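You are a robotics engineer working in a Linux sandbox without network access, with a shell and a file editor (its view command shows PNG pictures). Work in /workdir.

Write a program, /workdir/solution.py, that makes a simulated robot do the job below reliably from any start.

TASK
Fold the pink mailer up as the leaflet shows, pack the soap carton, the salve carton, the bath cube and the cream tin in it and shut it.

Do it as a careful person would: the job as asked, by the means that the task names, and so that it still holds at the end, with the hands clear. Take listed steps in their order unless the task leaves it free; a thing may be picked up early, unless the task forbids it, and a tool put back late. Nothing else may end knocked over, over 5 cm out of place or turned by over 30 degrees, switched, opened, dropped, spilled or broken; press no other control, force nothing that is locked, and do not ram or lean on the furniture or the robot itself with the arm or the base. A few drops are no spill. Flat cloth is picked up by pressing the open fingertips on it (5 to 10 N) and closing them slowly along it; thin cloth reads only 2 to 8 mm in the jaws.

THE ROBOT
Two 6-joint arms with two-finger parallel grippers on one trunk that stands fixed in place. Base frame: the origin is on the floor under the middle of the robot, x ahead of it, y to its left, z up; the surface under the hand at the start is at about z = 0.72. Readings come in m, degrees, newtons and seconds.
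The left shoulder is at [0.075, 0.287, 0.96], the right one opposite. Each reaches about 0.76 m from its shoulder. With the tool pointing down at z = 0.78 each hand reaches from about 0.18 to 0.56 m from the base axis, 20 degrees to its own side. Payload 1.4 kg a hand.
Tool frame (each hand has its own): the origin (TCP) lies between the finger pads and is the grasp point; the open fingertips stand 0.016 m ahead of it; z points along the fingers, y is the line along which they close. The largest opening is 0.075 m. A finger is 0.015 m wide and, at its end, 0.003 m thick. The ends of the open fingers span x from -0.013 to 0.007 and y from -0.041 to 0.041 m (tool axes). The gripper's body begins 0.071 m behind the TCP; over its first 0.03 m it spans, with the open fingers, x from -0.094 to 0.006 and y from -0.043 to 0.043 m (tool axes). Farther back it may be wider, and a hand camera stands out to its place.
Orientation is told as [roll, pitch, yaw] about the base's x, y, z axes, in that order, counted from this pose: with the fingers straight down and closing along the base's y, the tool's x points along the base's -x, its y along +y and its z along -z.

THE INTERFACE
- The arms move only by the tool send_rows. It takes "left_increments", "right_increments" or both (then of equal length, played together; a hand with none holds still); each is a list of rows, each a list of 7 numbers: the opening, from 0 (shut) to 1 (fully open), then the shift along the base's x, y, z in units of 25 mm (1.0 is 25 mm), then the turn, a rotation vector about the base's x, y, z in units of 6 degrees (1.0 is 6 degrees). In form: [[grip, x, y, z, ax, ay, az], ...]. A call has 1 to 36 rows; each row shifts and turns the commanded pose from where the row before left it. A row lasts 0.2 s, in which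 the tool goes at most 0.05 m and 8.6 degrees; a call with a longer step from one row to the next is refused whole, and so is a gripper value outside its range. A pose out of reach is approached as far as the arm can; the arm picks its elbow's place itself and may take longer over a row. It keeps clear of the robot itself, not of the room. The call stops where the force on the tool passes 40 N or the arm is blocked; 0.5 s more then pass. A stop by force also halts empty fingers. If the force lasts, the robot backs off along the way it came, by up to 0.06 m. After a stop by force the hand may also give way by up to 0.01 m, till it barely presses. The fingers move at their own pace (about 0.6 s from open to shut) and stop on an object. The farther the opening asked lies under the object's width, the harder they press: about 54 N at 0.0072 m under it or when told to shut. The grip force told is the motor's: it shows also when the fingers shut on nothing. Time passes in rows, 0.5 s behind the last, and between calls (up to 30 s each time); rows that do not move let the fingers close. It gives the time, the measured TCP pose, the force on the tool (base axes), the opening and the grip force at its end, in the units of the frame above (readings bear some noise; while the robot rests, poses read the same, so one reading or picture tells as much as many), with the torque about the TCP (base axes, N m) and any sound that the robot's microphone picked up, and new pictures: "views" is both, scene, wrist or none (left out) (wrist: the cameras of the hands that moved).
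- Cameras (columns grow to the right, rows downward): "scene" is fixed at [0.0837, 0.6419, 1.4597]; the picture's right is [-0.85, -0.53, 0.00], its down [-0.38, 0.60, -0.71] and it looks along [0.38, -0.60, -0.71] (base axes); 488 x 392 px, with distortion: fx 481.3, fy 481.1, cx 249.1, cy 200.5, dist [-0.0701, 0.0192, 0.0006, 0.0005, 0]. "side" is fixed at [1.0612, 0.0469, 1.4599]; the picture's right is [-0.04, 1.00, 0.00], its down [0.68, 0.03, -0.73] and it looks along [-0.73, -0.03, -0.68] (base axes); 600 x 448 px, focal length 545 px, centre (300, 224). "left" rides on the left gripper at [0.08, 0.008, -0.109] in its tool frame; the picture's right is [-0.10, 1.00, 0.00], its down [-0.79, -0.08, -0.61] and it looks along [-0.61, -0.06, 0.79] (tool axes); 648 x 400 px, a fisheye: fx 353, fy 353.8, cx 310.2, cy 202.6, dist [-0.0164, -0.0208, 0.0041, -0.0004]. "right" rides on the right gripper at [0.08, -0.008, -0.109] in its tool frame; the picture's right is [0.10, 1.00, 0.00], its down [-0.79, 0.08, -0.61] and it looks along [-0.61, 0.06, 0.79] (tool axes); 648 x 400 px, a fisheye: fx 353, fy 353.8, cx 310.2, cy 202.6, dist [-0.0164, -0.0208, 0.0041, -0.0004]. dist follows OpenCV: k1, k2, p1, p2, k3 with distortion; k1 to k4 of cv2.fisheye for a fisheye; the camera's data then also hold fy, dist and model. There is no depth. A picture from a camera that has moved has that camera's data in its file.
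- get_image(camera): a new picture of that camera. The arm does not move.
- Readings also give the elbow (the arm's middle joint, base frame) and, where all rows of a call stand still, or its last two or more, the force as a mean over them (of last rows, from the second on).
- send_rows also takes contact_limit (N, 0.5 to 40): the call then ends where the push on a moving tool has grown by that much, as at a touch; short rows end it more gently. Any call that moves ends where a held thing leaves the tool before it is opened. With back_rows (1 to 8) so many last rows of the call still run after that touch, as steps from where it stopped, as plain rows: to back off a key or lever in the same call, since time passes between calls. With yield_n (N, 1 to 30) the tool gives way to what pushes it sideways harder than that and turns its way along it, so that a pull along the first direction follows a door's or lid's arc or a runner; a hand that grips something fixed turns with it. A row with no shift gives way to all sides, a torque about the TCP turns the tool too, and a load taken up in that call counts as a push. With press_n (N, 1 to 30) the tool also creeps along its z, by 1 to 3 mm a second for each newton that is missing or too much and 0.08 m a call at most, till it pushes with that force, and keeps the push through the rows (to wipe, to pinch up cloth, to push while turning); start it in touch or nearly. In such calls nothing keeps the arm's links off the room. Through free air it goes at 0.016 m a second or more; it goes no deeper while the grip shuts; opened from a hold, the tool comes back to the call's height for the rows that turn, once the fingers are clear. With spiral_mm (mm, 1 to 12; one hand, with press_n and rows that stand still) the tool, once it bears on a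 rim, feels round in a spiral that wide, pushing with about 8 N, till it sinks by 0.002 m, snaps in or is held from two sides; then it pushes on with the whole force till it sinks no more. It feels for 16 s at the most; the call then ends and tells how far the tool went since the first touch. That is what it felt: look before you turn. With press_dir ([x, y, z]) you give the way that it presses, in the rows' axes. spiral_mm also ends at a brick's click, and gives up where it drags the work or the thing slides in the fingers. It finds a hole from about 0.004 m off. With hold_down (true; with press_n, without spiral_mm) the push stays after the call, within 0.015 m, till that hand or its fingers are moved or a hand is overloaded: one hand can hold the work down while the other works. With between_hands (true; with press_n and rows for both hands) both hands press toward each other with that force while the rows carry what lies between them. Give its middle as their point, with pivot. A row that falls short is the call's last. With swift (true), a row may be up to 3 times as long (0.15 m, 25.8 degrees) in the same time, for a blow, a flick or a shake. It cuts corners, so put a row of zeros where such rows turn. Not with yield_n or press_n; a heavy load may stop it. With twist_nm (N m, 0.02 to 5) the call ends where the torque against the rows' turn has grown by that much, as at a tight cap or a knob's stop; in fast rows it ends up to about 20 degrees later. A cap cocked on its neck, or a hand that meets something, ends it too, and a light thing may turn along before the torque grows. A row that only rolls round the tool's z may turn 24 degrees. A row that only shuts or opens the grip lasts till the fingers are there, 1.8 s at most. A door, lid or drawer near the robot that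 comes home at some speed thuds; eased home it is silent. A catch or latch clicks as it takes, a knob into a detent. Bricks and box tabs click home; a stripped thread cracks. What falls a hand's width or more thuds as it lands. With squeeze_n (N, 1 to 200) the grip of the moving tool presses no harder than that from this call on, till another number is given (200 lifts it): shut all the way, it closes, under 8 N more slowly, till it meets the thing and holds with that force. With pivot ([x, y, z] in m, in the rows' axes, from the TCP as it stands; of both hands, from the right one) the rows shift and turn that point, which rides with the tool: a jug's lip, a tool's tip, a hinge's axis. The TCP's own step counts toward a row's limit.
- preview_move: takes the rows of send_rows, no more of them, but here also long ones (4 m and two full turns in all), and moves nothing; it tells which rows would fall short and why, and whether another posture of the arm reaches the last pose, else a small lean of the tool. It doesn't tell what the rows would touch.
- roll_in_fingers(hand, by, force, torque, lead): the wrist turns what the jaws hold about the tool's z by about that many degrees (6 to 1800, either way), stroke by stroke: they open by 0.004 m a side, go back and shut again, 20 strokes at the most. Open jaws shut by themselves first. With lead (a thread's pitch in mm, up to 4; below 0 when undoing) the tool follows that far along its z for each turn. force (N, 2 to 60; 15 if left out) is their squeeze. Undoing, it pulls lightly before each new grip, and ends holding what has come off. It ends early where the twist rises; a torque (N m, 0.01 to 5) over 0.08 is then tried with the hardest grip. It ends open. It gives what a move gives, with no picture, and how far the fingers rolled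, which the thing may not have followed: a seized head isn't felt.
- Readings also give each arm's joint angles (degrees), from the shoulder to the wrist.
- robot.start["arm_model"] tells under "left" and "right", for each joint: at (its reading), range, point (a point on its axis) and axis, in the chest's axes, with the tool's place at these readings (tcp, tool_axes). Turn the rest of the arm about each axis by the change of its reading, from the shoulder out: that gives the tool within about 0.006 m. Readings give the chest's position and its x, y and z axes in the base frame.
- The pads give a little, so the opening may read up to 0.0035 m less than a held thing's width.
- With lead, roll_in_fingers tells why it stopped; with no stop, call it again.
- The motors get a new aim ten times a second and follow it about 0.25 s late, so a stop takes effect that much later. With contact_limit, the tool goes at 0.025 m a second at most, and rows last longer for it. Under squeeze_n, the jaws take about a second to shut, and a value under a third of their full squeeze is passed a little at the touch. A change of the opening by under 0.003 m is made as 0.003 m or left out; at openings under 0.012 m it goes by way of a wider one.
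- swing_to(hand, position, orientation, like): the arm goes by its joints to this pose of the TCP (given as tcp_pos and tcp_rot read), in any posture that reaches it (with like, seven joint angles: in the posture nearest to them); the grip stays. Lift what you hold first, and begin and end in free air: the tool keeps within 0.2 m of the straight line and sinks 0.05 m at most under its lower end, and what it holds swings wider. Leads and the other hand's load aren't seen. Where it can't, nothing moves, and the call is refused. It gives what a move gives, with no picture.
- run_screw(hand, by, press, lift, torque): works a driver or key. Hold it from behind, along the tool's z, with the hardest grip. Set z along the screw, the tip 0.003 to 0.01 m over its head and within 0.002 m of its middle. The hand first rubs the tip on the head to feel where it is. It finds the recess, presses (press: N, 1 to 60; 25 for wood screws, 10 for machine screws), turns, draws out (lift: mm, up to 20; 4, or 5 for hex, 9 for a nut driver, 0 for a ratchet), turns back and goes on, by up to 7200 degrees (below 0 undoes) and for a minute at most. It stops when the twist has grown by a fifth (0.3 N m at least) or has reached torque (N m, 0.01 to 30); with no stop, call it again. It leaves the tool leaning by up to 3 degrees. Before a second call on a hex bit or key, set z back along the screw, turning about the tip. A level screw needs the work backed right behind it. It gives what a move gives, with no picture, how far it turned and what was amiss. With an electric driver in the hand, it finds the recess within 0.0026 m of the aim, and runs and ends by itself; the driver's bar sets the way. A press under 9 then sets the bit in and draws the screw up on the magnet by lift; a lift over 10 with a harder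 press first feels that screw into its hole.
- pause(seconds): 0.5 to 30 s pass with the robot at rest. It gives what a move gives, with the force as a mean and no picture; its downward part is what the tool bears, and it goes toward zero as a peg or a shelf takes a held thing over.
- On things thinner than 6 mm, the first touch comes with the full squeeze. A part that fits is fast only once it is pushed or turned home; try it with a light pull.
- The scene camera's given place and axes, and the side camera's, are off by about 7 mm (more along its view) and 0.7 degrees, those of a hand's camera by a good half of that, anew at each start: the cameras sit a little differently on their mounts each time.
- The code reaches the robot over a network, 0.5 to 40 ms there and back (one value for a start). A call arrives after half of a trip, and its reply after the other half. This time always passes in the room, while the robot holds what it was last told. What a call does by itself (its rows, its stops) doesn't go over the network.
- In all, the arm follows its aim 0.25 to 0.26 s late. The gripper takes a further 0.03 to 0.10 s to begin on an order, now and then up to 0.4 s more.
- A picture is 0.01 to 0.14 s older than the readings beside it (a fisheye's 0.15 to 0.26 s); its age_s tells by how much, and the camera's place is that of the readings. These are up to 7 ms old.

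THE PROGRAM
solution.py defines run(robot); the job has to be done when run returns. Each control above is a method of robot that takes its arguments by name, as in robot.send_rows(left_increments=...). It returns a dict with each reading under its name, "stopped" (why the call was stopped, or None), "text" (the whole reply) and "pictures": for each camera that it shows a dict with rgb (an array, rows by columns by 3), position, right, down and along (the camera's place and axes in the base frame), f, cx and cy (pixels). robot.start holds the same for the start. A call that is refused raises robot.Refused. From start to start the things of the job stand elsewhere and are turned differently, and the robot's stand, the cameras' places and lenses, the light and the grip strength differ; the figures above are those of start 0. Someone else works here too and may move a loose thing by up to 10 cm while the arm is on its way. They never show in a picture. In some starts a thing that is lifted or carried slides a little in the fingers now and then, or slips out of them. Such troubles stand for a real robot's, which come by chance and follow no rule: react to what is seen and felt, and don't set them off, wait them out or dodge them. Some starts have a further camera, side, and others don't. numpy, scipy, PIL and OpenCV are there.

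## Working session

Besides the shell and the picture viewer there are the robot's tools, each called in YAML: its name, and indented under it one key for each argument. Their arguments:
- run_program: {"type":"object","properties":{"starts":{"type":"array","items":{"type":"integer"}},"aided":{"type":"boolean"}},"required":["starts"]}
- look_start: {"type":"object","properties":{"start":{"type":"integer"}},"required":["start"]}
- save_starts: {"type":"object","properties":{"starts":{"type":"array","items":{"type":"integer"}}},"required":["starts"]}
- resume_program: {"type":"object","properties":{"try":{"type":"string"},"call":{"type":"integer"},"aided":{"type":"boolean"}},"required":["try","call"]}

Start 0 reads:
t: 0.0
left_tcp_pos: [0.2528, 0.1023, 1.0204]
left_tcp_rot: [-0.3, 0.2, 0.1]
left_contact_force: [-0.5, -0.2, 0.1]
left_wrist_torque: [0.0, -0.01, 0.0]
left_grip_width: 0.075
left_grasp_force: 0.1
left_joint angles: [39.6, 8.5, 0.0, 86.3, 85.2, 89.6, 39.7]
left_elbow: [0.1052, 0.2619, 1.2209]
right_tcp_pos: [0.3186, -0.0994, 0.982]
right_tcp_rot: [0.8, -0.2, 0.1]
right_contact_force: [-0.2, 0.0, 0.9]
right_wrist_torque: [0.02, 0.0, 0.02]
right_grip_width: 0.075
right_grasp_force: 0.1
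right_joint angles: [33.3, 19.6, 0.0, 81.0, 78.7, 89.5, 33.3]
right_elbow: [0.151, -0.2399, 1.2091]
chest position: [-0.0001, -0.0, 0.96]
chest axes: [[1.0, 0.0, 0.0], [0.0, 1.0, 0.0], [0.0, 0.0, 1.0]]
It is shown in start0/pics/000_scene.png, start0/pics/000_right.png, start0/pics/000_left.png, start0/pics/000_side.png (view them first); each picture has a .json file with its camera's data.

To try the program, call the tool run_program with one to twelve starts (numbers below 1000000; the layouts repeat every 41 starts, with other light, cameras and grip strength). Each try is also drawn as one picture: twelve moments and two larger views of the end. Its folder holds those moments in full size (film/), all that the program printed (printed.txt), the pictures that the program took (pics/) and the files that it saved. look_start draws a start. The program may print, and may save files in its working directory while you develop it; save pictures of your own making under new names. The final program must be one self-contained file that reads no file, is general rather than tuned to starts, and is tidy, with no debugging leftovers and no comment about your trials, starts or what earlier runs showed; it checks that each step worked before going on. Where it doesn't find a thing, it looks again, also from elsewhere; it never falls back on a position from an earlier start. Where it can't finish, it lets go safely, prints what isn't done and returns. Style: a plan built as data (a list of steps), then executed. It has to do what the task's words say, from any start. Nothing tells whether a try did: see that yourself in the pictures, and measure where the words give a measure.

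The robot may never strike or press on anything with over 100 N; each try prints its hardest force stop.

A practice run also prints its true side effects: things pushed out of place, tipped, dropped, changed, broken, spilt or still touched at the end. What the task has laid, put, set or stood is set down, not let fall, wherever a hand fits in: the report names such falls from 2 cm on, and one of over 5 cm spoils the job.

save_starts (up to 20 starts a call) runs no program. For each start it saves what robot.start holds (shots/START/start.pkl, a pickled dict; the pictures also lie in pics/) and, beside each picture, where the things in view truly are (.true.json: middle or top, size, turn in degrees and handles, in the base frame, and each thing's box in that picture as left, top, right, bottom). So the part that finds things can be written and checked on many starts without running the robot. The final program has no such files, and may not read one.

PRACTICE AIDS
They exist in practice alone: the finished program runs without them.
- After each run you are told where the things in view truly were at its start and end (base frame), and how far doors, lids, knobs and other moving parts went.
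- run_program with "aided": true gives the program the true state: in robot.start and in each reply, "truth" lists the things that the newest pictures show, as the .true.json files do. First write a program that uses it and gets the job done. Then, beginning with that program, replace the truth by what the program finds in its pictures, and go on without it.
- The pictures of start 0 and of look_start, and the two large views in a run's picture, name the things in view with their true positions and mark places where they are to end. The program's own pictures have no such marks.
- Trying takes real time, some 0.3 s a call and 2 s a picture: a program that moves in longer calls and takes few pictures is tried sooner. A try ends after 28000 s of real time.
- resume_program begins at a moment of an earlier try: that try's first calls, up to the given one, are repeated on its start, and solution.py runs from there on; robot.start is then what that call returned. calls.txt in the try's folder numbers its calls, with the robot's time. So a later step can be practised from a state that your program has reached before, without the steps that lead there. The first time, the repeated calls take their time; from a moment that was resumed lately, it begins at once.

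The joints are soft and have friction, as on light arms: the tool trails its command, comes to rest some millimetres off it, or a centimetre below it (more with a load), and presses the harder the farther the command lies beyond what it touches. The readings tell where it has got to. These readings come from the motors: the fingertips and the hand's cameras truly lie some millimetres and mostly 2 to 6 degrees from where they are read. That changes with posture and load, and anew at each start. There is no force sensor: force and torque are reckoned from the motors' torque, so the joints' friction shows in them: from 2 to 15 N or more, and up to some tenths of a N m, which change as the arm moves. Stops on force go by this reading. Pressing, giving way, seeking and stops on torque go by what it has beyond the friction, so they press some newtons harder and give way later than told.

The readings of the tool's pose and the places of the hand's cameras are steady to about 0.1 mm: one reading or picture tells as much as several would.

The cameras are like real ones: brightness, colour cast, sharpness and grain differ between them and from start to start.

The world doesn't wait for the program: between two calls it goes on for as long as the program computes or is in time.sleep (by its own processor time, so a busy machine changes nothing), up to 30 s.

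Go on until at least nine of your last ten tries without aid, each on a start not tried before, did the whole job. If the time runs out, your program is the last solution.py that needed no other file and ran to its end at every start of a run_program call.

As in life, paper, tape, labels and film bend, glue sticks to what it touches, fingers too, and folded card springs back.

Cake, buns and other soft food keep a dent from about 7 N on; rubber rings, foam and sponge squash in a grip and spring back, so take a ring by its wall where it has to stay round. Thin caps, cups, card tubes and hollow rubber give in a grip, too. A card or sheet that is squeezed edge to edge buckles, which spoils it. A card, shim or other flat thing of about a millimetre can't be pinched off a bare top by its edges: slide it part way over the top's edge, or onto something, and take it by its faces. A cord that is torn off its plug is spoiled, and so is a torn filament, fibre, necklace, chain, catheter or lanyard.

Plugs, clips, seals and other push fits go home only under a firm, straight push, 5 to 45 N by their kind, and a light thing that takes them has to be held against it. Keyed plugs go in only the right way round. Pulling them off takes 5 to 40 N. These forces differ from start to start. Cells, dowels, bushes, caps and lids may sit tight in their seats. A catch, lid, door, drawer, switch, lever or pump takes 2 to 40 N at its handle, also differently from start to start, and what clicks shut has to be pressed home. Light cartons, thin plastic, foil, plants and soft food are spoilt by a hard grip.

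```bash
cd /workdir; ls -laR . | head -60; cat start0/pics/*.json; nproc; free -g; python3 -V
```

```text
.:
total 16
drwxr-xr-x  4 agent agent 4096 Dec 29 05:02 .
drwxr-xr-x 22 root  root  4096 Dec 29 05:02 ..
drwxr-xr-x  2 agent agent 4096 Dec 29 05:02 pics
drwxr-xr-x  3 agent agent 4096 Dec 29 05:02 start0

./pics:
total 8
drwxr-xr-x 2 agent agent 4096 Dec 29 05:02 .
drwxr-xr-x 4 agent agent 4096 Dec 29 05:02 ..

./start0:
total 12
drwxr-xr-x 3 agent agent 4096 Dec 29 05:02 .
drwxr-xr-x 4 agent agent 4096 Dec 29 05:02 ..
drwxr-xr-x 2 agent agent 4096 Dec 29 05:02 pics

./start0/pics:
total 1500
drwxr-xr-x 2 agent agent   4096 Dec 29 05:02 .
drwxr-xr-x 3 agent agent   4096 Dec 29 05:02 ..
-rw-r--r-- 1 agent agent    277 Jan  1  1970 000_left.json
-rw-r--r-- 1 agent agent 400814 Jan  1  1970 000_left.png
-rw-r--r-- 1 agent agent    276 Jan  1  1970 000_right.json
-rw-r--r-- 1 agent agent 358225 Jan  1  1970 000_right.png
-rw-r--r-- 1 agent agent    275 Jan  1  1970 000_scene.json
-rw-r--r-- 1 agent agent 287794 Jan  1  1970 000_scene.png
-rw-r--r-- 1 agent agent    197 Jan  1  1970 000_side.json
-rw-r--r-- 1 agent agent 455078 Jan  1  1970 000_side.png
{"position": [0.1723, 0.1103, 1.1293], "right": [0.0962, 0.9953, -0.0048], "down": [0.7898, -0.0734, 0.609], "along": [0.6058, -0.0625, -0.7932], "f": 353.0, "cx": 310.2, "cy": 202.6, "fy": 353.8, "dist": [-0.0164, -0.0208, 0.0041, -0.0004], "model": "fisheye", "age_s": 0.193}{"position": [0.2377, -0.1085, 1.0916], "right": [-0.0994, 0.9949, 0.0137], "down": [0.7844, 0.0698, 0.6162], "along": [0.6122, 0.072, -0.7874], "f": 353.0, "cx": 310.2, "cy": 202.6, "fy": 353.8, "dist": [-0.0164, -0.0208, 0.0041, -0.0004], "model": "fisheye", "age_s": 0.234}{"position": [0.0837, 0.6419, 1.4597], "right": [-0.8468, -0.532, 0.0], "down":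 [-0.376, 0.5986, -0.7073], "along": [0.3763, -0.5989, -0.7069], "f": 481.3, "cx": 249.1, "cy": 200.5, "fy": 481.1, "dist": [-0.0701, 0.0192, 0.0006, 0.0005, 0], "model": "radial", "age_s": 0.041}{"position": [1.0612, 0.0469, 1.4599], "right": [-0.0448, 0.999, 0.0], "down": [0.6786, 0.0304, -0.7339], "along": [-0.7332, -0.0328, -0.6793], "f": 545.4, "cx": 300.0, "cy": 224.0, "age_s": 0.031}2
               total        used        free      shared  buff/cache   available
Mem:               3           0           3           0           0           3
Swap:              0           0           0
Python 3.13.15
```

View /workdir/start0/pics/000_scene.png

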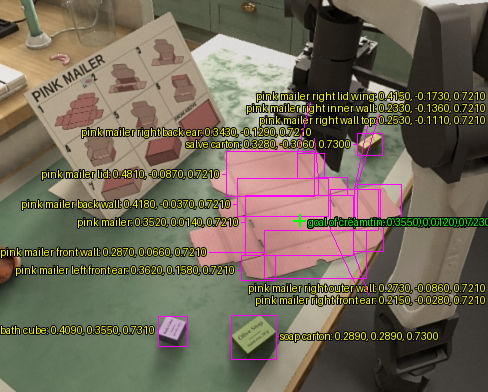

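View /workdir/start0/pics/000_side.png

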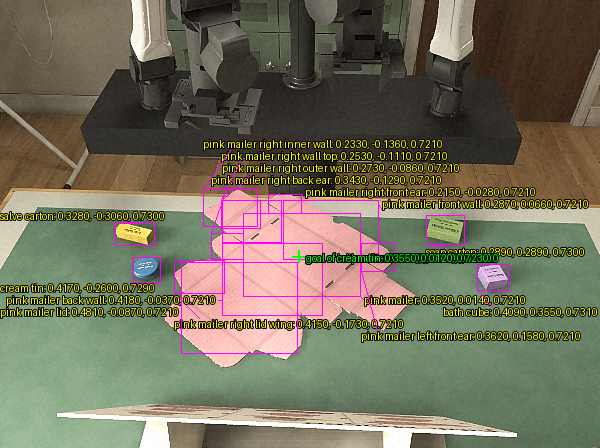

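View /workdir/start0/pics/000_left.png

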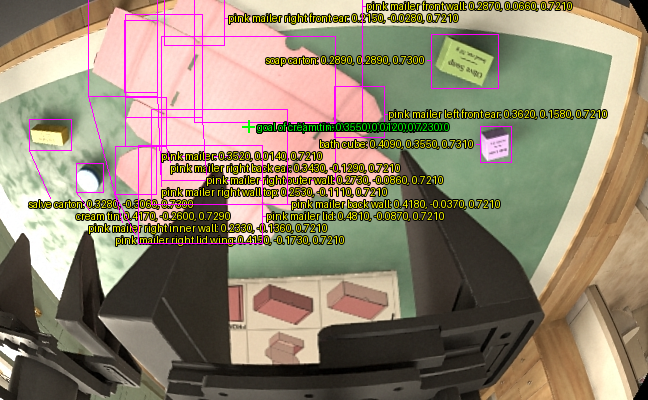

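View /workdir/start0/pics/000_right.png

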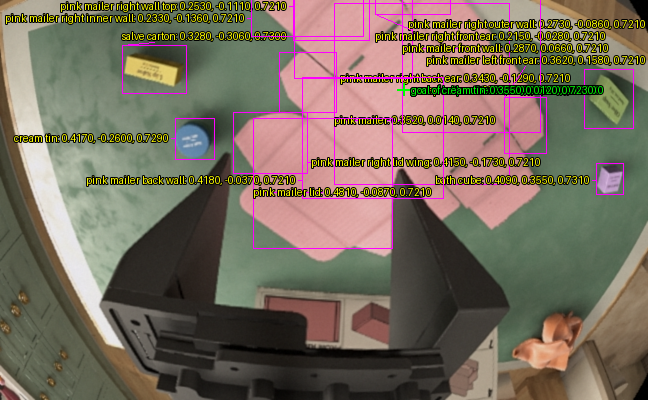

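save_starts:
  starts: [0,1,2,3,4,5,6,7,8,9,10,11,12,13,14,15,16,17,18,19]

```text
shots/0: start.pkl, pics/000_scene.true.json, pics/000_right.true.json, pics/000_left.true.json, pics/000_side.true.json
shots/1: start.pkl, pics/000_scene.true.json, pics/000_right.true.json, pics/000_left.true.json, pics/000_side.true.json
shots/2: start.pkl, pics/000_scene.true.json, pics/000_right.true.json, pics/000_left.true.json, pics/000_side.true.json
shots/3: start.pkl, pics/000_scene.true.json, pics/000_right.true.json, pics/000_left.true.json, pics/000_side.true.json
shots/4: start.pkl, pics/000_scene.true.json, pics/000_right.true.json, pics/000_left.true.json, pics/000_side.true.json
shots/5: start.pkl, pics/000_scene.true.json, pics/000_right.true.json, pics/000_left.true.json, pics/000_side.true.json
shots/6: start.pkl, pics/000_scene.true.json, pics/000_right.true.json, pics/000_left.true.json, pics/000_side.true.json
shots/7: start.pkl, pics/000_scene.true.json, pics/000_right.true.json, pics/000_left.true.json, pics/000_side.true.json
shots/8: start.pkl, pics/000_scene.true.json, pics/000_right.true.json, pics/000_left.true.json, pics/000_side.true.json
shots/9: start.pkl, pics/000_scene.true.json, pics/000_right.true.json, pics/000_left.true.json, pics/000_side.true.json
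shots/10: start.pkl, pics/000_scene.true.json, pics/000_right.true.json, pics/000_left.true.json, pics/000_side.true.json
shots/11: start.pkl, pics/000_scene.true.json, pics/000_right.true.json, pics/000_left.true.json, pics/000_side.true.json
shots/12: start.pkl, pics/000_scene.true.json, pics/000_right.true.json, pics/000_left.true.json, pics/000_side.true.json
shots/13: start.pkl, pics/000_scene.true.json, pics/000_right.true.json, pics/000_left.true.json, pics/000_side.true.json
shots/14: start.pkl, pics/000_scene.true.json, pics/000_right.true.json, pics/000_left.true.json, pics/000_side.true.json
shots/15: start.pkl, pics/000_scene.true.json, pics/000_right.true.json, pics/000_left.true.json, pics/000_side.true.json
shots/16: start.pkl, pics/000_scene.true.json, pics/000_right.true.json, pics/000_left.true.json, pics/000_side.true.json
shots/17: start.pkl, pics/000_scene.true.json, pics/000_right.true.json, pics/000_left.true.json, pics/000_side.true.json
shots/18: start.pkl, pics/000_scene.true.json, pics/000_right.true.json, pics/000_left.true.json, pics/000_side.true.json
shots/19: start.pkl, pics/000_scene.true.json, pics/000_right.true.json, pics/000_left.true.json, pics/000_side.true.json
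```

```bash
cd /workdir; ls shots/0 shots/0/pics; cat shots/0/pics/000_side.true.json; echo; python3 -c "
import pickle
d=pickle.load(open('shots/0/start.pkl','rb'))
for k,v in d.items():
    if k=='pictures': print(k,{c:{a:(b.shape if hasattr(b,'shape') else b) for a,b in p.items()} for c,p in v.items()})
    else: print(k,v)
"; pip list 2>/dev/null
```

```text
shots/0:
pics
start.pkl

shots/0/pics:
000_left.json
000_left.png
000_left.true.json
000_right.json
000_right.png
000_right.true.json
000_scene.json
000_scene.png
000_scene.true.json
000_side.json
000_side.png
000_side.true.json
{"time_s": 0.0, "things": [{"name": "pink mailer", "centre": [0.352, 0.014, 0.721], "size": [0.196, 0.108, 0.003], "yaw": -128.0, "tilt": 0, "foot_top_z": [0.72, 0.723], "box": [243, 213, 360, 296]}, {"name": "soap carton", "centre": [0.289, 0.289, 0.73], "size": [0.062, 0.042, 0.02], "yaw": -107.0, "tilt": 0, "foot_top_z": [0.72, 0.74], "box": [426, 215, 464, 244]}, {"name": "pink mailer inside", "top": [0.355, 0.012, 0.723], "size": [0.152, 0.081], "yaw": -128.0}, {"name": "salve carton", "centre": [0.328, -0.306, 0.73], "size": [0.068, 0.022, 0.02], "yaw": -106.0, "tilt": 0, "foot_top_z": [0.72, 0.74], "box": [115, 223, 154, 245]}, {"name": "bath cube", "centre": [0.409, 0.355, 0.731], "size": [0.036, 0.036, 0.022], "yaw": -76.0, "tilt": 0, "foot_top_z": [0.72, 0.742], "box": [477, 264, 508, 290]}, {"name": "cream tin", "centre": [0.417, -0.26, 0.729], "size": [0.044, 0.044, 0.019], "yaw": -75.0, "tilt": 0, "foot_top_z": [0.72, 0.739], "box": [133, 257, 160, 282]}, {"name": "pink mailer right back ear", "centre": [0.343, -0.129, 0.721], "handles": [[0.328, -0.141, 0.721]], "moves": "turns", "axis": [-0.78, 0.62, 0.0], "pivot": [0.359, -0.112, 0.721], "now": 0.0, "shut_open": [90.0, 0.0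], "box": [211, 233, 243, 259]}, {"name": "pink mailer right outer wall", "centre": [0.273, -0.086, 0.721], "moves": "turns", "axis": [-0.78, 0.62, 0.0], "pivot": [0.291, -0.063, 0.721], "now": -0.0, "shut_open": [90.0, 0.0], "box": [222, 200, 281, 242]}, {"name": "pink mailer right wall top", "centre": [0.253, -0.111, 0.721], "moves": "turns", "axis": [-0.78, 0.62, 0.0], "pivot": [0.255, -0.108, 0.721], "now": 0.0, "shut_open": [90.0, 0.0], "box": [221, 200, 260, 228]}, {"name": "pink mailer right inner wall", "centre": [0.233, -0.136, 0.721], "handles": [[0.221, -0.152, 0.721]], "moves": "turns", "axis": [-0.78, 0.62, 0.0], "pivot": [0.251, -0.114, 0.721], "now": 0.0, "shut_open": [90.0, 0.0], "box": [203, 189, 257, 226]}, {"name": "pink mailer right lid wing", "centre": [0.415, -0.173, 0.721], "handles": [[0.411, -0.195, 0.721]], "moves": "turns", "axis": [-0.78, 0.62, 0.0], "pivot": [0.426, -0.155, 0.721], "now": 0.0, "shut_open": [90.0, 0.0], "box": [174, 260, 224, 293]}, {"name": "pink mailer back wall", "centre": [0.418, -0.037, 0.721], "moves": "turns", "axis": [-0.62, -0.78, 0.0], "pivot": [0.395, -0.019, 0.721], "now": -0.0, "shut_open": [90.0, 0.0], "box": [222, 243, 322, 315]}, {"name": "pink mailer right front ear", "centre": [0.215, -0.028, 0.721], "handles": [[0.206, -0.045, 0.721]], "moves": "turns", "axis": [-0.78, 0.62, 0.0], "pivot": [0.228, -0.008, 0.721], "now": -0.0, "shut_open": [90.0, 0.0], "box": [268, 194, 301, 213]}, {"name": "pink mailer front wall", "centre": [0.287, 0.066, 0.721], "moves": "turns", "axis": [0.62, 0.78, 0.0], "pivot": [0.31, 0.048, 0.721], "now": 0.0, "shut_open": [90.0, 0.0], "box": [283, 200, 378, 259]}, {"name": "pink mailer lid", "centre": [0.481, -0.087, 0.721], "moves": "turns", "axis": [-0.62, -0.78, 0.0], "pivot": [0.44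, -0.055, 0.721], "now": -0.0, "shut_open": [90.0, 0.0], "box": [181, 262, 297, 353]}, {"name": "pink mailer left front ear", "centre": [0.362, 0.158, 0.721], "handles": [[0.376, 0.17, 0.721]], "moves": "turns", "axis": [0.78, -0.62, 0.0], "pivot": [0.345, 0.141, 0.721], "now": -0.0, "shut_open": [90.0, 0.0], "box": [361, 243, 394, 271]}]}
stopped None
text t: 0.0
left_tcp_pos: [0.2528, 0.1023, 1.0204]
left_tcp_rot: [-0.3, 0.2, 0.1]
left_contact_force: [-0.5, -0.2, 0.1]
left_wrist_torque: [0.0, -0.01, 0.0]
left_grip_width: 0.075
left_grasp_force: 0.1
left_joint angles: [39.6, 8.5, 0.0, 86.3, 85.2, 89.6, 39.7]
left_elbow: [0.1052, 0.2619, 1.2209]
right_tcp_pos: [0.3186, -0.0994, 0.982]
right_tcp_rot: [0.8, -0.2, 0.1]
right_contact_force: [-0.2, 0.0, 0.9]
right_wrist_torque: [0.02, 0.0, 0.02]
right_grip_width: 0.075
right_grasp_force: 0.1
right_joint angles: [33.3, 19.6, 0.0, 81.0, 78.7, 89.5, 33.3]
right_elbow: [0.151, -0.2399, 1.2091]
chest position: [-0.0001, -0.0, 0.96]
chest axes: [[1.0, 0.0, 0.0], [0.0, 1.0, 0.0], [0.0, 0.0, 1.0]]
t 0.0
left_tcp_pos [0.2528, 0.1023, 1.0204]
left_tcp_rot [-0.3, 0.2, 0.1]
left_contact_force [-0.5, -0.2, 0.1]
left_wrist_torque [0.0, -0.01, 0.0]
left_grip_width 0.075
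left_grasp_force 0.1
left_joint angles [39.6, 8.5, 0.0, 86.3, 85.2, 89.6, 39.7]
left_elbow [0.1052, 0.2619, 1.2209]
right_tcp_pos [0.3186, -0.0994, 0.982]
right_tcp_rot [0.8, -0.2, 0.1]
right_contact_force [-0.2, 0.0, 0.9]
right_wrist_torque [0.02, 0.0, 0.02]
right_grip_width 0.075
right_grasp_force 0.1
right_joint angles [33.3, 19.6, 0.0, 81.0, 78.7, 89.5, 33.3]
right_elbow [0.151, -0.2399, 1.2091]
chest position [-0.0001, -0.0, 0.96]
chest axes [[1.0, 0.0, 0.0], [0.0, 1.0, 0.0], [0.0, 0.0, 1.0]]
pictures {'scene': {'position': (3,), 'right': (3,), 'down': (3,), 'along': (3,), 'f': 481.3, 'cx': 249.1, 'cy': 200.5, 'fy': 481.1, 'dist': (5,), 'model': 'radial', 'age_s': 0.041, 'rgb': (392, 488, 3)}, 'right': {'position': (3,), 'right': (3,), 'down': (3,), 'along': (3,), 'f': 353.0, 'cx': 310.2, 'cy': 202.6, 'fy': 353.8, 'dist': (4,), 'model': 'fisheye', 'age_s': 0.234, 'rgb': (400, 648, 3)}, 'left': {'position': (3,), 'right': (3,), 'down': (3,), 'along': (3,), 'f': 353.0, 'cx': 310.2, 'cy': 202.6, 'fy': 353.8, 'dist': (4,), 'model': 'fisheye', 'age_s': 0.193, 'rgb': (400, 648, 3)}, 'side': {'position': (3,), 'right': (3,), 'down': (3,), 'along': (3,), 'f': 545.4, 'cx': 300.0, 'cy': 224.0, 'age_s': 0.031, 'rgb': (448, 600, 3)}}
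arm_model {'left': {'at': [39.64, 8.52, 0.0, 86.3, 85.16, 89.61, 39.7], 'range': [[-148.0, 173.0], [-88.0, 118.0], [0.0, 0.0], [2.0, 175.0], [-88.0, 88.0], [2.0, 178.0], [-118.0, 118.0]], 'point': [[0.06, 0.3, -0.0409], [0.0754, 0.2872, 0.0], [0.0754, 0.2872, 0.0], [0.1055, 0.2623, 0.2611], [0.2974, 0.1033, 0.3003], [0.3278, 0.0781, 0.2263], [0.2973, 0.1031, 0.191]], 'axis': [[0.0, 0.0, -1.0], [0.638, 0.77, 0.0], [0.0, 0.0, 0.0], [0.638, 0.77, 0.0], [0.638, 0.77, 0.0], [0.77, -0.638, 0.0005], [0.004, 0.0056, 1.0]], 'slides': [False, False, False, False, False, False, False], 'tcp': [0.2527, 0.1023, 0.0602], 'tool_axes': [[-1.0, -0.001, 0.004], [-0.001, 1.0, -0.0056], [-0.004, -0.0056, -1.0]]}, 'right': {'at': [33.33, 19.62, 0.0, 81.02, 78.74, 89.5, 33.26], 'range': [[-148.0, 173.0], [-88.0, 118.0], [0.0, 0.0], [2.0, 175.0], [-88.0, 88.0], [2.0, 178.0], [-118.0, 118.0]], 'point': [[0.06, -0.3, -0.0409], [0.0767, -0.289, 0.0], [0.0767, -0.289, 0.0], [0.1508, -0.2403, 0.2487], [0.3612, -0.1019, 0.2624], [0.3949, -0.0798, 0.1889], [0.362, -0.101, 0.1531]], 'axis': [[0.0, 0.0, 1.0], [-0.5494, 0.8355, 0.0], [0.0, 0.0, 0.0], [-0.5494, 0.8355, 0.0], [-0.5494, 0.8355, 0.0], [-0.8355, -0.5494, -0.0109], [0.0043, 0.0133, -0.9999]], 'slides': [False, False, False, False, False, False, False], 'tcp': [0.3186, -0.0993, 0.022], 'tool_axes': [[-1.0, -0.0012, -0.0043], [-0.0013, 0.9999, 0.0133], [0.0043, 0.0133, -0.9999]]}}
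```

save_starts:
  starts: [20,21,22,23,24,25,26,27,28,29,30,31,32,33,34,35,36,37,38,39]

```text
shots/20: start.pkl, pics/000_scene.true.json, pics/000_right.true.json, pics/000_left.true.json, pics/000_side.true.json
shots/21: start.pkl, pics/000_scene.true.json, pics/000_right.true.json, pics/000_left.true.json, pics/000_side.true.json
shots/22: start.pkl, pics/000_scene.true.json, pics/000_right.true.json, pics/000_left.true.json, pics/000_side.true.json
shots/23: start.pkl, pics/000_scene.true.json, pics/000_right.true.json, pics/000_left.true.json, pics/000_side.true.json
shots/24: start.pkl, pics/000_scene.true.json, pics/000_right.true.json, pics/000_left.true.json, pics/000_side.true.json
shots/25: start.pkl, pics/000_scene.true.json, pics/000_right.true.json, pics/000_left.true.json, pics/000_side.true.json
shots/26: start.pkl, pics/000_scene.true.json, pics/000_right.true.json, pics/000_left.true.json, pics/000_side.true.json
shots/27: start.pkl, pics/000_scene.true.json, pics/000_right.true.json, pics/000_left.true.json, pics/000_side.true.json
shots/28: start.pkl, pics/000_scene.true.json, pics/000_right.true.json, pics/000_left.true.json, pics/000_side.true.json
shots/29: start.pkl, pics/000_scene.true.json, pics/000_right.true.json, pics/000_left.true.json, pics/000_side.true.json
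shots/30: start.pkl, pics/000_scene.true.json, pics/000_right.true.json, pics/000_left.true.json, pics/000_side.true.json
shots/31: start.pkl, pics/000_scene.true.json, pics/000_right.true.json, pics/000_left.true.json, pics/000_side.true.json
shots/32: start.pkl, pics/000_scene.true.json, pics/000_right.true.json, pics/000_left.true.json, pics/000_side.true.json
shots/33: start.pkl, pics/000_scene.true.json, pics/000_right.true.json, pics/000_left.true.json, pics/000_side.true.json
shots/34: start.pkl, pics/000_scene.true.json, pics/000_right.true.json, pics/000_left.true.json, pics/000_side.true.json
shots/35: start.pkl, pics/000_scene.true.json, pics/000_right.true.json, pics/000_left.true.json, pics/000_side.true.json
shots/36: start.pkl, pics/000_scene.true.json, pics/000_right.true.json, pics/000_left.true.json, pics/000_side.true.json
shots/37: start.pkl, pics/000_scene.true.json, pics/000_right.true.json, pics/000_left.true.json, pics/000_side.true.json
shots/38: start.pkl, pics/000_scene.true.json, pics/000_right.true.json, pics/000_left.true.json, pics/000_side.true.json
shots/39: start.pkl, pics/000_scene.true.json, pics/000_right.true.json, pics/000_left.true.json, pics/000_side.true.json
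```

```bash
cd /workdir; mkdir -p dev; cat > dev/ls.py <<'E'
import json,glob,pickle,numpy as np
for s in range(40):
    T={}
    cams=[]
    for f in glob.glob(f'shots/{s}/pics/*.true.json'):
        cams.append(f.split('_')[-1][:-10])
        for t in json.load(open(f))['things']: T[t['name']]=t
    m=T['pink mailer']
    print(s,len(cams),m['centre'],m['size'],m['yaw'],T['pink mailer inside']['size'] if 'pink mailer inside' in T else None)
    for n,t in T.items():
        if 'mailer' not in n: print('     ',n,t['centre'],t['size'],t['yaw'])
E
python3 dev/ls.py; python3 -c "import scipy,cv2,numpy,PIL;print(scipy.__version__,cv2.__version__,numpy.__version__)"; python3 -c "import matplotlib"; python3 -c "import mujoco"; which gcc g++ cc
```

```text
0 4 [0.352, 0.014, 0.721] [0.196, 0.108, 0.003] -128.0 [0.152, 0.081]
      soap carton [0.289, 0.289, 0.73] [0.062, 0.042, 0.02] -107.0
      salve carton [0.328, -0.306, 0.73] [0.068, 0.022, 0.02] -106.0
      bath cube [0.409, 0.355, 0.731] [0.036, 0.036, 0.022] -76.0
      cream tin [0.417, -0.26, 0.729] [0.044, 0.044, 0.019] -75.0
1 4 [0.411, 0.108, 0.721] [0.196, 0.108, 0.003] -66.0 [0.152, 0.081]
      soap carton [0.356, 0.364, 0.73] [0.062, 0.042, 0.02] -94.0
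      salve carton [0.358, -0.276, 0.73] [0.068, 0.022, 0.02] -113.0
      bath cube [0.449, 0.401, 0.731] [0.036, 0.036, 0.022] -98.0
      cream tin [0.442, -0.233, 0.729] [0.044, 0.044, 0.019] -75.0
2 4 [0.351, -0.02, 0.721] [0.196, 0.108, 0.003] -103.0 [0.152, 0.081]
      soap carton [0.295, 0.247, 0.73] [0.062, 0.042, 0.02] -81.0
      salve carton [0.32, -0.34, 0.73] [0.068, 0.022, 0.02] -90.0
      bath cube [0.399, 0.29, 0.731] [0.036, 0.036, 0.022] -84.0
      cream tin [0.435, -0.328, 0.729] [0.044, 0.044, 0.019] -97.0
3 4 [0.449, 0.122, 0.721] [0.196, 0.108, 0.003] -95.0 [0.152, 0.081]
      soap carton [0.391, 0.396, 0.73] [0.062, 0.042, 0.02] -108.0
      salve carton [0.347, -0.232, 0.73] [0.068, 0.022, 0.02] -91.0
      bath cube [0.456, 0.406, 0.731] [0.036, 0.036, 0.022] -93.0
      cream tin [0.476, -0.248, 0.729] [0.044, 0.044, 0.019] -112.0
4 4 [0.45, 0.028, 0.721] [0.196, 0.108, 0.003] -94.0 [0.152, 0.081]
      soap carton [0.372, 0.35, 0.73] [0.062, 0.042, 0.02] -73.0
      salve carton [0.362, -0.332, 0.73] [0.068, 0.022, 0.02] -71.0
      bath cube [0.449, 0.34, 0.731] [0.036, 0.036, 0.022] -96.0
      cream tin [0.438, -0.304, 0.729] [0.044, 0.044, 0.019] -70.0
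5 4 [0.445, 0.012, 0.721] [0.196, 0.108, 0.003] -55.0 [0.152, 0.081]
      soap carton [0.414, 0.303, 0.73] [0.062, 0.042, 0.02] -86.0
      salve carton [0.397, -0.268, 0.73] [0.068, 0.022, 0.02] -78.0
      bath cube [0.497, 0.337, 0.731] [0.036, 0.036, 0.022] -71.0
      cream tin [0.521, -0.277, 0.729] [0.044, 0.044, 0.019] -77.0
6 4 [0.365, 0.001, 0.721] [0.196, 0.108, 0.003] -103.0 [0.152, 0.081]
      soap carton [0.292, 0.287, 0.73] [0.062, 0.042, 0.02] -97.0
      salve carton [0.301, -0.329, 0.73] [0.068, 0.022, 0.02] -85.0
      bath cube [0.417, 0.288, 0.731] [0.036, 0.036, 0.022] -98.0
      cream tin [0.39, -0.329, 0.729] [0.044, 0.044, 0.019] -105.0
7 4 [0.474, 0.115, 0.721] [0.196, 0.108, 0.003] -64.0 [0.152, 0.081]
      soap carton [0.397, 0.42, 0.73] [0.062, 0.042, 0.02] -113.0
      salve carton [0.392, -0.218, 0.73] [0.068, 0.022, 0.02] -79.0
      bath cube [0.515, 0.434, 0.731] [0.036, 0.036, 0.022] -96.0
      cream tin [0.526, -0.19, 0.729] [0.044, 0.044, 0.019] -105.0
8 4 [0.404, -0.017, 0.721] [0.196, 0.108, 0.003] -58.0 [0.152, 0.081]
      soap carton [0.334, 0.333, 0.73] [0.062, 0.042, 0.02] -88.0
      salve carton [0.365, -0.279, 0.73] [0.068, 0.022, 0.02] -74.0
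      bath cube [0.453, 0.346, 0.731] [0.036, 0.036, 0.022] -101.0
      cream tin [0.484, -0.315, 0.729] [0.044, 0.044, 0.019] -108.0
9 4 [0.476, 0.05, 0.721] [0.196, 0.108, 0.003] -71.0 [0.152, 0.081]
      soap carton [0.402, 0.414, 0.73] [0.062, 0.042, 0.02] -78.0
      salve carton [0.422, -0.249, 0.73] [0.068, 0.022, 0.02] -111.0
      bath cube [0.515, 0.401, 0.731] [0.036, 0.036, 0.022] -109.0
      cream tin [0.53, -0.235, 0.729] [0.044, 0.044, 0.019] -97.0
10 4 [0.376, 0.042, 0.721] [0.196, 0.108, 0.003] -102.0 [0.152, 0.081]
      soap carton [0.31, 0.365, 0.73] [0.062, 0.042, 0.02] -88.0
      salve carton [0.317, -0.282, 0.73] [0.068, 0.022, 0.02] -102.0
      bath cube [0.395, 0.403, 0.731] [0.036, 0.036, 0.022] -96.0
      cream tin [0.404, -0.231, 0.729] [0.044, 0.044, 0.019] -82.0
11 4 [0.382, -0.051, 0.721] [0.196, 0.108, 0.003] -71.0 [0.152, 0.081]
      soap carton [0.296, 0.251, 0.73] [0.062, 0.042, 0.02] -67.0
      salve carton [0.306, -0.38, 0.73] [0.068, 0.022, 0.02] -92.0
      bath cube [0.407, 0.289, 0.731] [0.036, 0.036, 0.022] -86.0
      cream tin [0.417, -0.34, 0.729] [0.044, 0.044, 0.019] -71.0
12 4 [0.452, -0.045, 0.721] [0.196, 0.108, 0.003] -134.0 [0.152, 0.081]
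      soap carton [0.397, 0.222, 0.73] [0.062, 0.042, 0.02] -66.0
      salve carton [0.431, -0.346, 0.73] [0.068, 0.022, 0.02] -79.0
      bath cube [0.496, 0.255, 0.731] [0.036, 0.036, 0.022] -84.0
      cream tin [0.515, -0.387, 0.729] [0.044, 0.044, 0.019] -104.0
13 4 [0.468, 0.018, 0.721] [0.196, 0.108, 0.003] -120.0 [0.152, 0.081]
      soap carton [0.482, 0.367, 0.73] [0.062, 0.042, 0.02] -86.0
      salve carton [0.476, -0.241, 0.73] [0.068, 0.022, 0.02] -54.0
      bath cube [0.547, 0.392, 0.731] [0.036, 0.036, 0.022] -83.0
      cream tin [0.554, -0.264, 0.729] [0.044, 0.044, 0.019] -85.0
14 4 [0.309, 0.187, 0.721] [0.196, 0.108, 0.003] -117.0 [0.152, 0.081]
      soap carton [0.329, 0.464, 0.73] [0.062, 0.042, 0.02] -97.0
      salve carton [0.314, -0.183, 0.73] [0.068, 0.022, 0.02] -59.0
      bath cube [0.411, 0.458, 0.731] [0.036, 0.036, 0.022] -108.0
      cream tin [0.39, -0.192, 0.729] [0.044, 0.044, 0.019] -78.0
15 4 [0.461, -0.124, 0.721] [0.196, 0.108, 0.003] -56.0 [0.152, 0.081]
      soap carton [0.408, 0.273, 0.73] [0.062, 0.042, 0.02] -72.0
      salve carton [0.402, -0.324, 0.73] [0.068, 0.022, 0.02] -110.0
      bath cube [0.502, 0.289, 0.731] [0.036, 0.036, 0.022] -88.0
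      cream tin [0.529, -0.369, 0.729] [0.044, 0.044, 0.019] -100.0
16 4 [0.399, -0.024, 0.721] [0.196, 0.108, 0.003] -79.0 [0.152, 0.081]
      soap carton [0.383, 0.334, 0.73] [0.062, 0.042, 0.02] -68.0
      salve carton [0.352, -0.287, 0.73] [0.068, 0.022, 0.02] -87.0
      bath cube [0.458, 0.349, 0.731] [0.036, 0.036, 0.022] -79.0
      cream tin [0.453, -0.301, 0.729] [0.044, 0.044, 0.019] -87.0
17 4 [0.448, -0.036, 0.721] [0.196, 0.108, 0.003] -86.0 [0.152, 0.081]
      soap carton [0.354, 0.265, 0.73] [0.062, 0.042, 0.02] -82.0
      salve carton [0.373, -0.376, 0.73] [0.068, 0.022, 0.02] -79.0
      bath cube [0.466, 0.294, 0.731] [0.036, 0.036, 0.022] -97.0
      cream tin [0.441, -0.343, 0.729] [0.044, 0.044, 0.019] -105.0
18 4 [0.397, 0.05, 0.721] [0.196, 0.108, 0.003] -119.0 [0.152, 0.081]
      soap carton [0.378, 0.358, 0.73] [0.062, 0.042, 0.02] -66.0
      salve carton [0.375, -0.199, 0.73] [0.068, 0.022, 0.02] -91.0
      bath cube [0.452, 0.382, 0.731] [0.036, 0.036, 0.022] -86.0
      cream tin [0.466, -0.254, 0.729] [0.044, 0.044, 0.019] -100.0
19 4 [0.42, 0.094, 0.721] [0.196, 0.108, 0.003] -100.0 [0.152, 0.081]
      soap carton [0.343, 0.308, 0.73] [0.062, 0.042, 0.02] -110.0
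      salve carton [0.367, -0.285, 0.73] [0.068, 0.022, 0.02] -81.0
      bath cube [0.47, 0.33, 0.731] [0.036, 0.036, 0.022] -90.0
      cream tin [0.465, -0.279, 0.729] [0.044, 0.044, 0.019] -96.0
20 4 [0.375, 0.002, 0.721] [0.196, 0.108, 0.003] -124.0 [0.152, 0.081]
      soap carton [0.381, 0.292, 0.73] [0.062, 0.042, 0.02] -94.0
      salve carton [0.369, -0.259, 0.73] [0.068, 0.022, 0.02] -100.0
      bath cube [0.443, 0.348, 0.731] [0.036, 0.036, 0.022] -85.0
      cream tin [0.485, -0.312, 0.729] [0.044, 0.044, 0.019] -59.0
21 4 [0.355, 0.126, 0.721] [0.196, 0.108, 0.003] -77.0 [0.152, 0.081]
      soap carton [0.339, 0.471, 0.73] [0.062, 0.042, 0.02] -81.0
      salve carton [0.296, -0.173, 0.73] [0.068, 0.022, 0.02] -111.0
      bath cube [0.405, 0.453, 0.731] [0.036, 0.036, 0.022] -88.0
      cream tin [0.433, -0.211, 0.729] [0.044, 0.044, 0.019] -101.0
22 4 [0.421, 0.138, 0.721] [0.196, 0.108, 0.003] -89.0 [0.152, 0.081]
      soap carton [0.361, 0.393, 0.73] [0.062, 0.042, 0.02] -98.0
      salve carton [0.348, -0.261, 0.73] [0.068, 0.022, 0.02] -68.0
      bath cube [0.47, 0.399, 0.731] [0.036, 0.036, 0.022] -90.0
      cream tin [0.478, -0.216, 0.729] [0.044, 0.044, 0.019] -108.0
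23 4 [0.418, 0.115, 0.721] [0.196, 0.108, 0.003] -122.0 [0.152, 0.081]
      soap carton [0.331, 0.34, 0.73] [0.062, 0.042, 0.02] -93.0
      salve carton [0.361, -0.27, 0.73] [0.068, 0.022, 0.02] -89.0
      bath cube [0.458, 0.389, 0.731] [0.036, 0.036, 0.022] -91.0
      cream tin [0.474, -0.254, 0.729] [0.044, 0.044, 0.019] -115.0
24 4 [0.267, 0.03, 0.721] [0.196, 0.108, 0.003] -66.0 [0.152, 0.081]
      soap carton [0.255, 0.352, 0.73] [0.062, 0.042, 0.02] -65.0
      salve carton [0.257, -0.205, 0.73] [0.068, 0.022, 0.02] -112.0
      bath cube [0.343, 0.391, 0.731] [0.036, 0.036, 0.022] -112.0
      cream tin [0.37, -0.261, 0.729] [0.044, 0.044, 0.019] -101.0
25 4 [0.392, -0.062, 0.721] [0.196, 0.108, 0.003] -83.0 [0.152, 0.081]
      soap carton [0.328, 0.246, 0.73] [0.062, 0.042, 0.02] -96.0
      salve carton [0.304, -0.304, 0.73] [0.068, 0.022, 0.02] -108.0
      bath cube [0.405, 0.307, 0.731] [0.036, 0.036, 0.022] -88.0
      cream tin [0.391, -0.337, 0.729] [0.044, 0.044, 0.019] -113.0
26 4 [0.345, 0.096, 0.721] [0.196, 0.108, 0.003] -128.0 [0.152, 0.081]
      soap carton [0.313, 0.362, 0.73] [0.062, 0.042, 0.02] -81.0
      salve carton [0.298, -0.21, 0.73] [0.068, 0.022, 0.02] -104.0
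      bath cube [0.396, 0.396, 0.731] [0.036, 0.036, 0.022] -83.0
      cream tin [0.401, -0.256, 0.729] [0.044, 0.044, 0.019] -91.0
27 4 [0.446, 0.093, 0.721] [0.196, 0.108, 0.003] -76.0 [0.152, 0.081]
      soap carton [0.382, 0.442, 0.73] [0.062, 0.042, 0.02] -120.0
      salve carton [0.431, -0.223, 0.73] [0.068, 0.022, 0.02] -66.0
      bath cube [0.5, 0.445, 0.731] [0.036, 0.036, 0.022] -119.0
      cream tin [0.508, -0.192, 0.729] [0.044, 0.044, 0.019] -120.0
28 4 [0.348, 0.004, 0.721] [0.196, 0.108, 0.003] -143.0 [0.152, 0.081]
      soap carton [0.289, 0.207, 0.73] [0.062, 0.042, 0.02] -85.0
      salve carton [0.317, -0.398, 0.73] [0.068, 0.022, 0.02] -68.0
      bath cube [0.414, 0.246, 0.731] [0.036, 0.036, 0.022] -87.0
      cream tin [0.401, -0.398, 0.729] [0.044, 0.044, 0.019] -94.0
29 4 [0.349, -0.056, 0.721] [0.196, 0.108, 0.003] -68.0 [0.152, 0.081]
      soap carton [0.29, 0.313, 0.73] [0.062, 0.042, 0.02] -77.0
      salve carton [0.293, -0.323, 0.73] [0.068, 0.022, 0.02] -99.0
      bath cube [0.397, 0.344, 0.731] [0.036, 0.036, 0.022] -79.0
      cream tin [0.41, -0.317, 0.729] [0.044, 0.044, 0.019] -100.0
30 4 [0.328, -0.077, 0.721] [0.196, 0.108, 0.003] -56.0 [0.152, 0.081]
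      soap carton [0.317, 0.258, 0.73] [0.062, 0.042, 0.02] -96.0
      salve carton [0.295, -0.348, 0.73] [0.068, 0.022, 0.02] -77.0
      bath cube [0.414, 0.289, 0.731] [0.036, 0.036, 0.022] -82.0
      cream tin [0.402, -0.334, 0.729] [0.044, 0.044, 0.019] -90.0
31 4 [0.324, 0.022, 0.721] [0.196, 0.108, 0.003] -75.0 [0.152, 0.081]
      soap carton [0.287, 0.31, 0.73] [0.062, 0.042, 0.02] -95.0
      salve carton [0.256, -0.383, 0.73] [0.068, 0.022, 0.02] -92.0
      bath cube [0.35, 0.295, 0.731] [0.036, 0.036, 0.022] -97.0
      cream tin [0.359, -0.342, 0.729] [0.044, 0.044, 0.019] -103.0
32 4 [0.348, 0.119, 0.721] [0.196, 0.108, 0.003] -103.0 [0.152, 0.081]
      soap carton [0.328, 0.407, 0.73] [0.062, 0.042, 0.02] -121.0
      salve carton [0.328, -0.189, 0.73] [0.068, 0.022, 0.02] -76.0
      bath cube [0.414, 0.454, 0.731] [0.036, 0.036, 0.022] -94.0
      cream tin [0.429, -0.204, 0.729] [0.044, 0.044, 0.019] -85.0
33 4 [0.369, 0.064, 0.721] [0.196, 0.108, 0.003] -101.0 [0.152, 0.081]
      soap carton [0.339, 0.364, 0.73] [0.062, 0.042, 0.02] -107.0
      salve carton [0.331, -0.264, 0.73] [0.068, 0.022, 0.02] -58.0
      bath cube [0.42, 0.33, 0.731] [0.036, 0.036, 0.022] -90.0
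      cream tin [0.405, -0.28, 0.729] [0.044, 0.044, 0.019] -81.0
34 4 [0.447, 0.029, 0.721] [0.196, 0.108, 0.003] -117.0 [0.152, 0.081]
      soap carton [0.422, 0.41, 0.73] [0.062, 0.042, 0.02] -80.0
      salve carton [0.424, -0.246, 0.73] [0.068, 0.022, 0.02] -72.0
      bath cube [0.502, 0.405, 0.731] [0.036, 0.036, 0.022] -79.0
      cream tin [0.521, -0.237, 0.729] [0.044, 0.044, 0.019] -115.0
35 4 [0.364, 0.185, 0.721] [0.196, 0.108, 0.003] -116.0 [0.152, 0.081]
      soap carton [0.323, 0.445, 0.73] [0.062, 0.042, 0.02] -76.0
      salve carton [0.311, -0.194, 0.73] [0.068, 0.022, 0.02] -123.0
      bath cube [0.394, 0.445, 0.731] [0.036, 0.036, 0.022] -90.0
      cream tin [0.424, -0.171, 0.729] [0.044, 0.044, 0.019] -117.0
36 4 [0.393, -0.002, 0.721] [0.196, 0.108, 0.003] -104.0 [0.152, 0.081]
      soap carton [0.34, 0.325, 0.73] [0.062, 0.042, 0.02] -70.0
      salve carton [0.344, -0.314, 0.73] [0.068, 0.022, 0.02] -108.0
      bath cube [0.444, 0.35, 0.731] [0.036, 0.036, 0.022] -82.0
      cream tin [0.478, -0.275, 0.729] [0.044, 0.044, 0.019] -73.0
37 4 [0.366, -0.018, 0.721] [0.196, 0.108, 0.003] -85.0 [0.152, 0.081]
      soap carton [0.311, 0.261, 0.73] [0.062, 0.042, 0.02] -88.0
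      salve carton [0.319, -0.34, 0.73] [0.068, 0.022, 0.02] -75.0
      bath cube [0.396, 0.298, 0.731] [0.036, 0.036, 0.022] -88.0
      cream tin [0.391, -0.326, 0.729] [0.044, 0.044, 0.019] -92.0
38 4 [0.421, -0.086, 0.721] [0.196, 0.108, 0.003] -63.0 [0.152, 0.081]
      soap carton [0.391, 0.264, 0.73] [0.062, 0.042, 0.02] -111.0
      salve carton [0.342, -0.422, 0.73] [0.068, 0.022, 0.02] -60.0
      bath cube [0.458, 0.235, 0.731] [0.036, 0.036, 0.022] -89.0
      cream tin [0.455, -0.38, 0.729] [0.044, 0.044, 0.019] -82.0
39 4 [0.444, 0.026, 0.721] [0.196, 0.108, 0.003] -50.0 [0.152, 0.081]
      soap carton [0.384, 0.348, 0.73] [0.062, 0.042, 0.02] -96.0
      salve carton [0.401, -0.278, 0.73] [0.068, 0.022, 0.02] -63.0
      bath cube [0.506, 0.397, 0.731] [0.036, 0.036, 0.022] -94.0
      cream tin [0.49, -0.246, 0.729] [0.044, 0.044, 0.019] -96.0
1.16.1 4.12.0 2.3.5Traceback (most recent call last):
  File "<string>", line 1, in <module>
    import matplotlib
ModuleNotFoundError: No module named 'matplotlib'
which: no gcc in (/usr/local/sbin:/usr/local/bin:/usr/sbin:/usr/bin:/sbin:/bin)
which: no g++ in (/usr/local/sbin:/usr/local/bin:/usr/sbin:/usr/bin:/sbin:/bin)
which: no cc in (/usr/local/sbin:/usr/local/bin:/usr/sbin:/usr/bin:/sbin:/bin)
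```

```bash
cd /workdir; cat > dev/mont.py <<'E'
import sys,cv2,numpy as np
def mont(files,out,cols,scale=1.0,labels=None):
    ims=[]
    for i,f in enumerate(files):
        im=cv2.imread(f) if isinstance(f,str) else f
        im=cv2.resize(im,None,fx=scale,fy=scale,interpolation=cv2.INTER_AREA if scale<1 else cv2.INTER_CUBIC)
        l=labels[i] if labels else (f.replace('/pics','')[-28:] if isinstance(f,str) else '')
        cv2.putText(im,l,(3,12),0,0.4,(0,255,255),1)
        ims.append(im)
    h=max(i.shape[0] for i in ims);w=max(i.shape[1] for i in ims)
    R=(len(ims)+cols-1)//cols
    M=np.zeros((R*h,cols*w,3),np.uint8)
    for k,i in enumerate(ims): M[k//cols*h:k//cols*h+i.shape[0],k%cols*w:k%cols*w+i.shape[1]]=i
    cv2.imwrite(out,M)
if __name__=='__main__':
    mont(sys.argv[4:],sys.argv[1],int(sys.argv[2]),float(sys.argv[3]))
E
python3 dev/mont.py /tmp/a.png 4 1 shots/{0,1,2,3,4,5,6,7,8,9,10,11}/pics/000_scene.png
```

```text
(no output)
```

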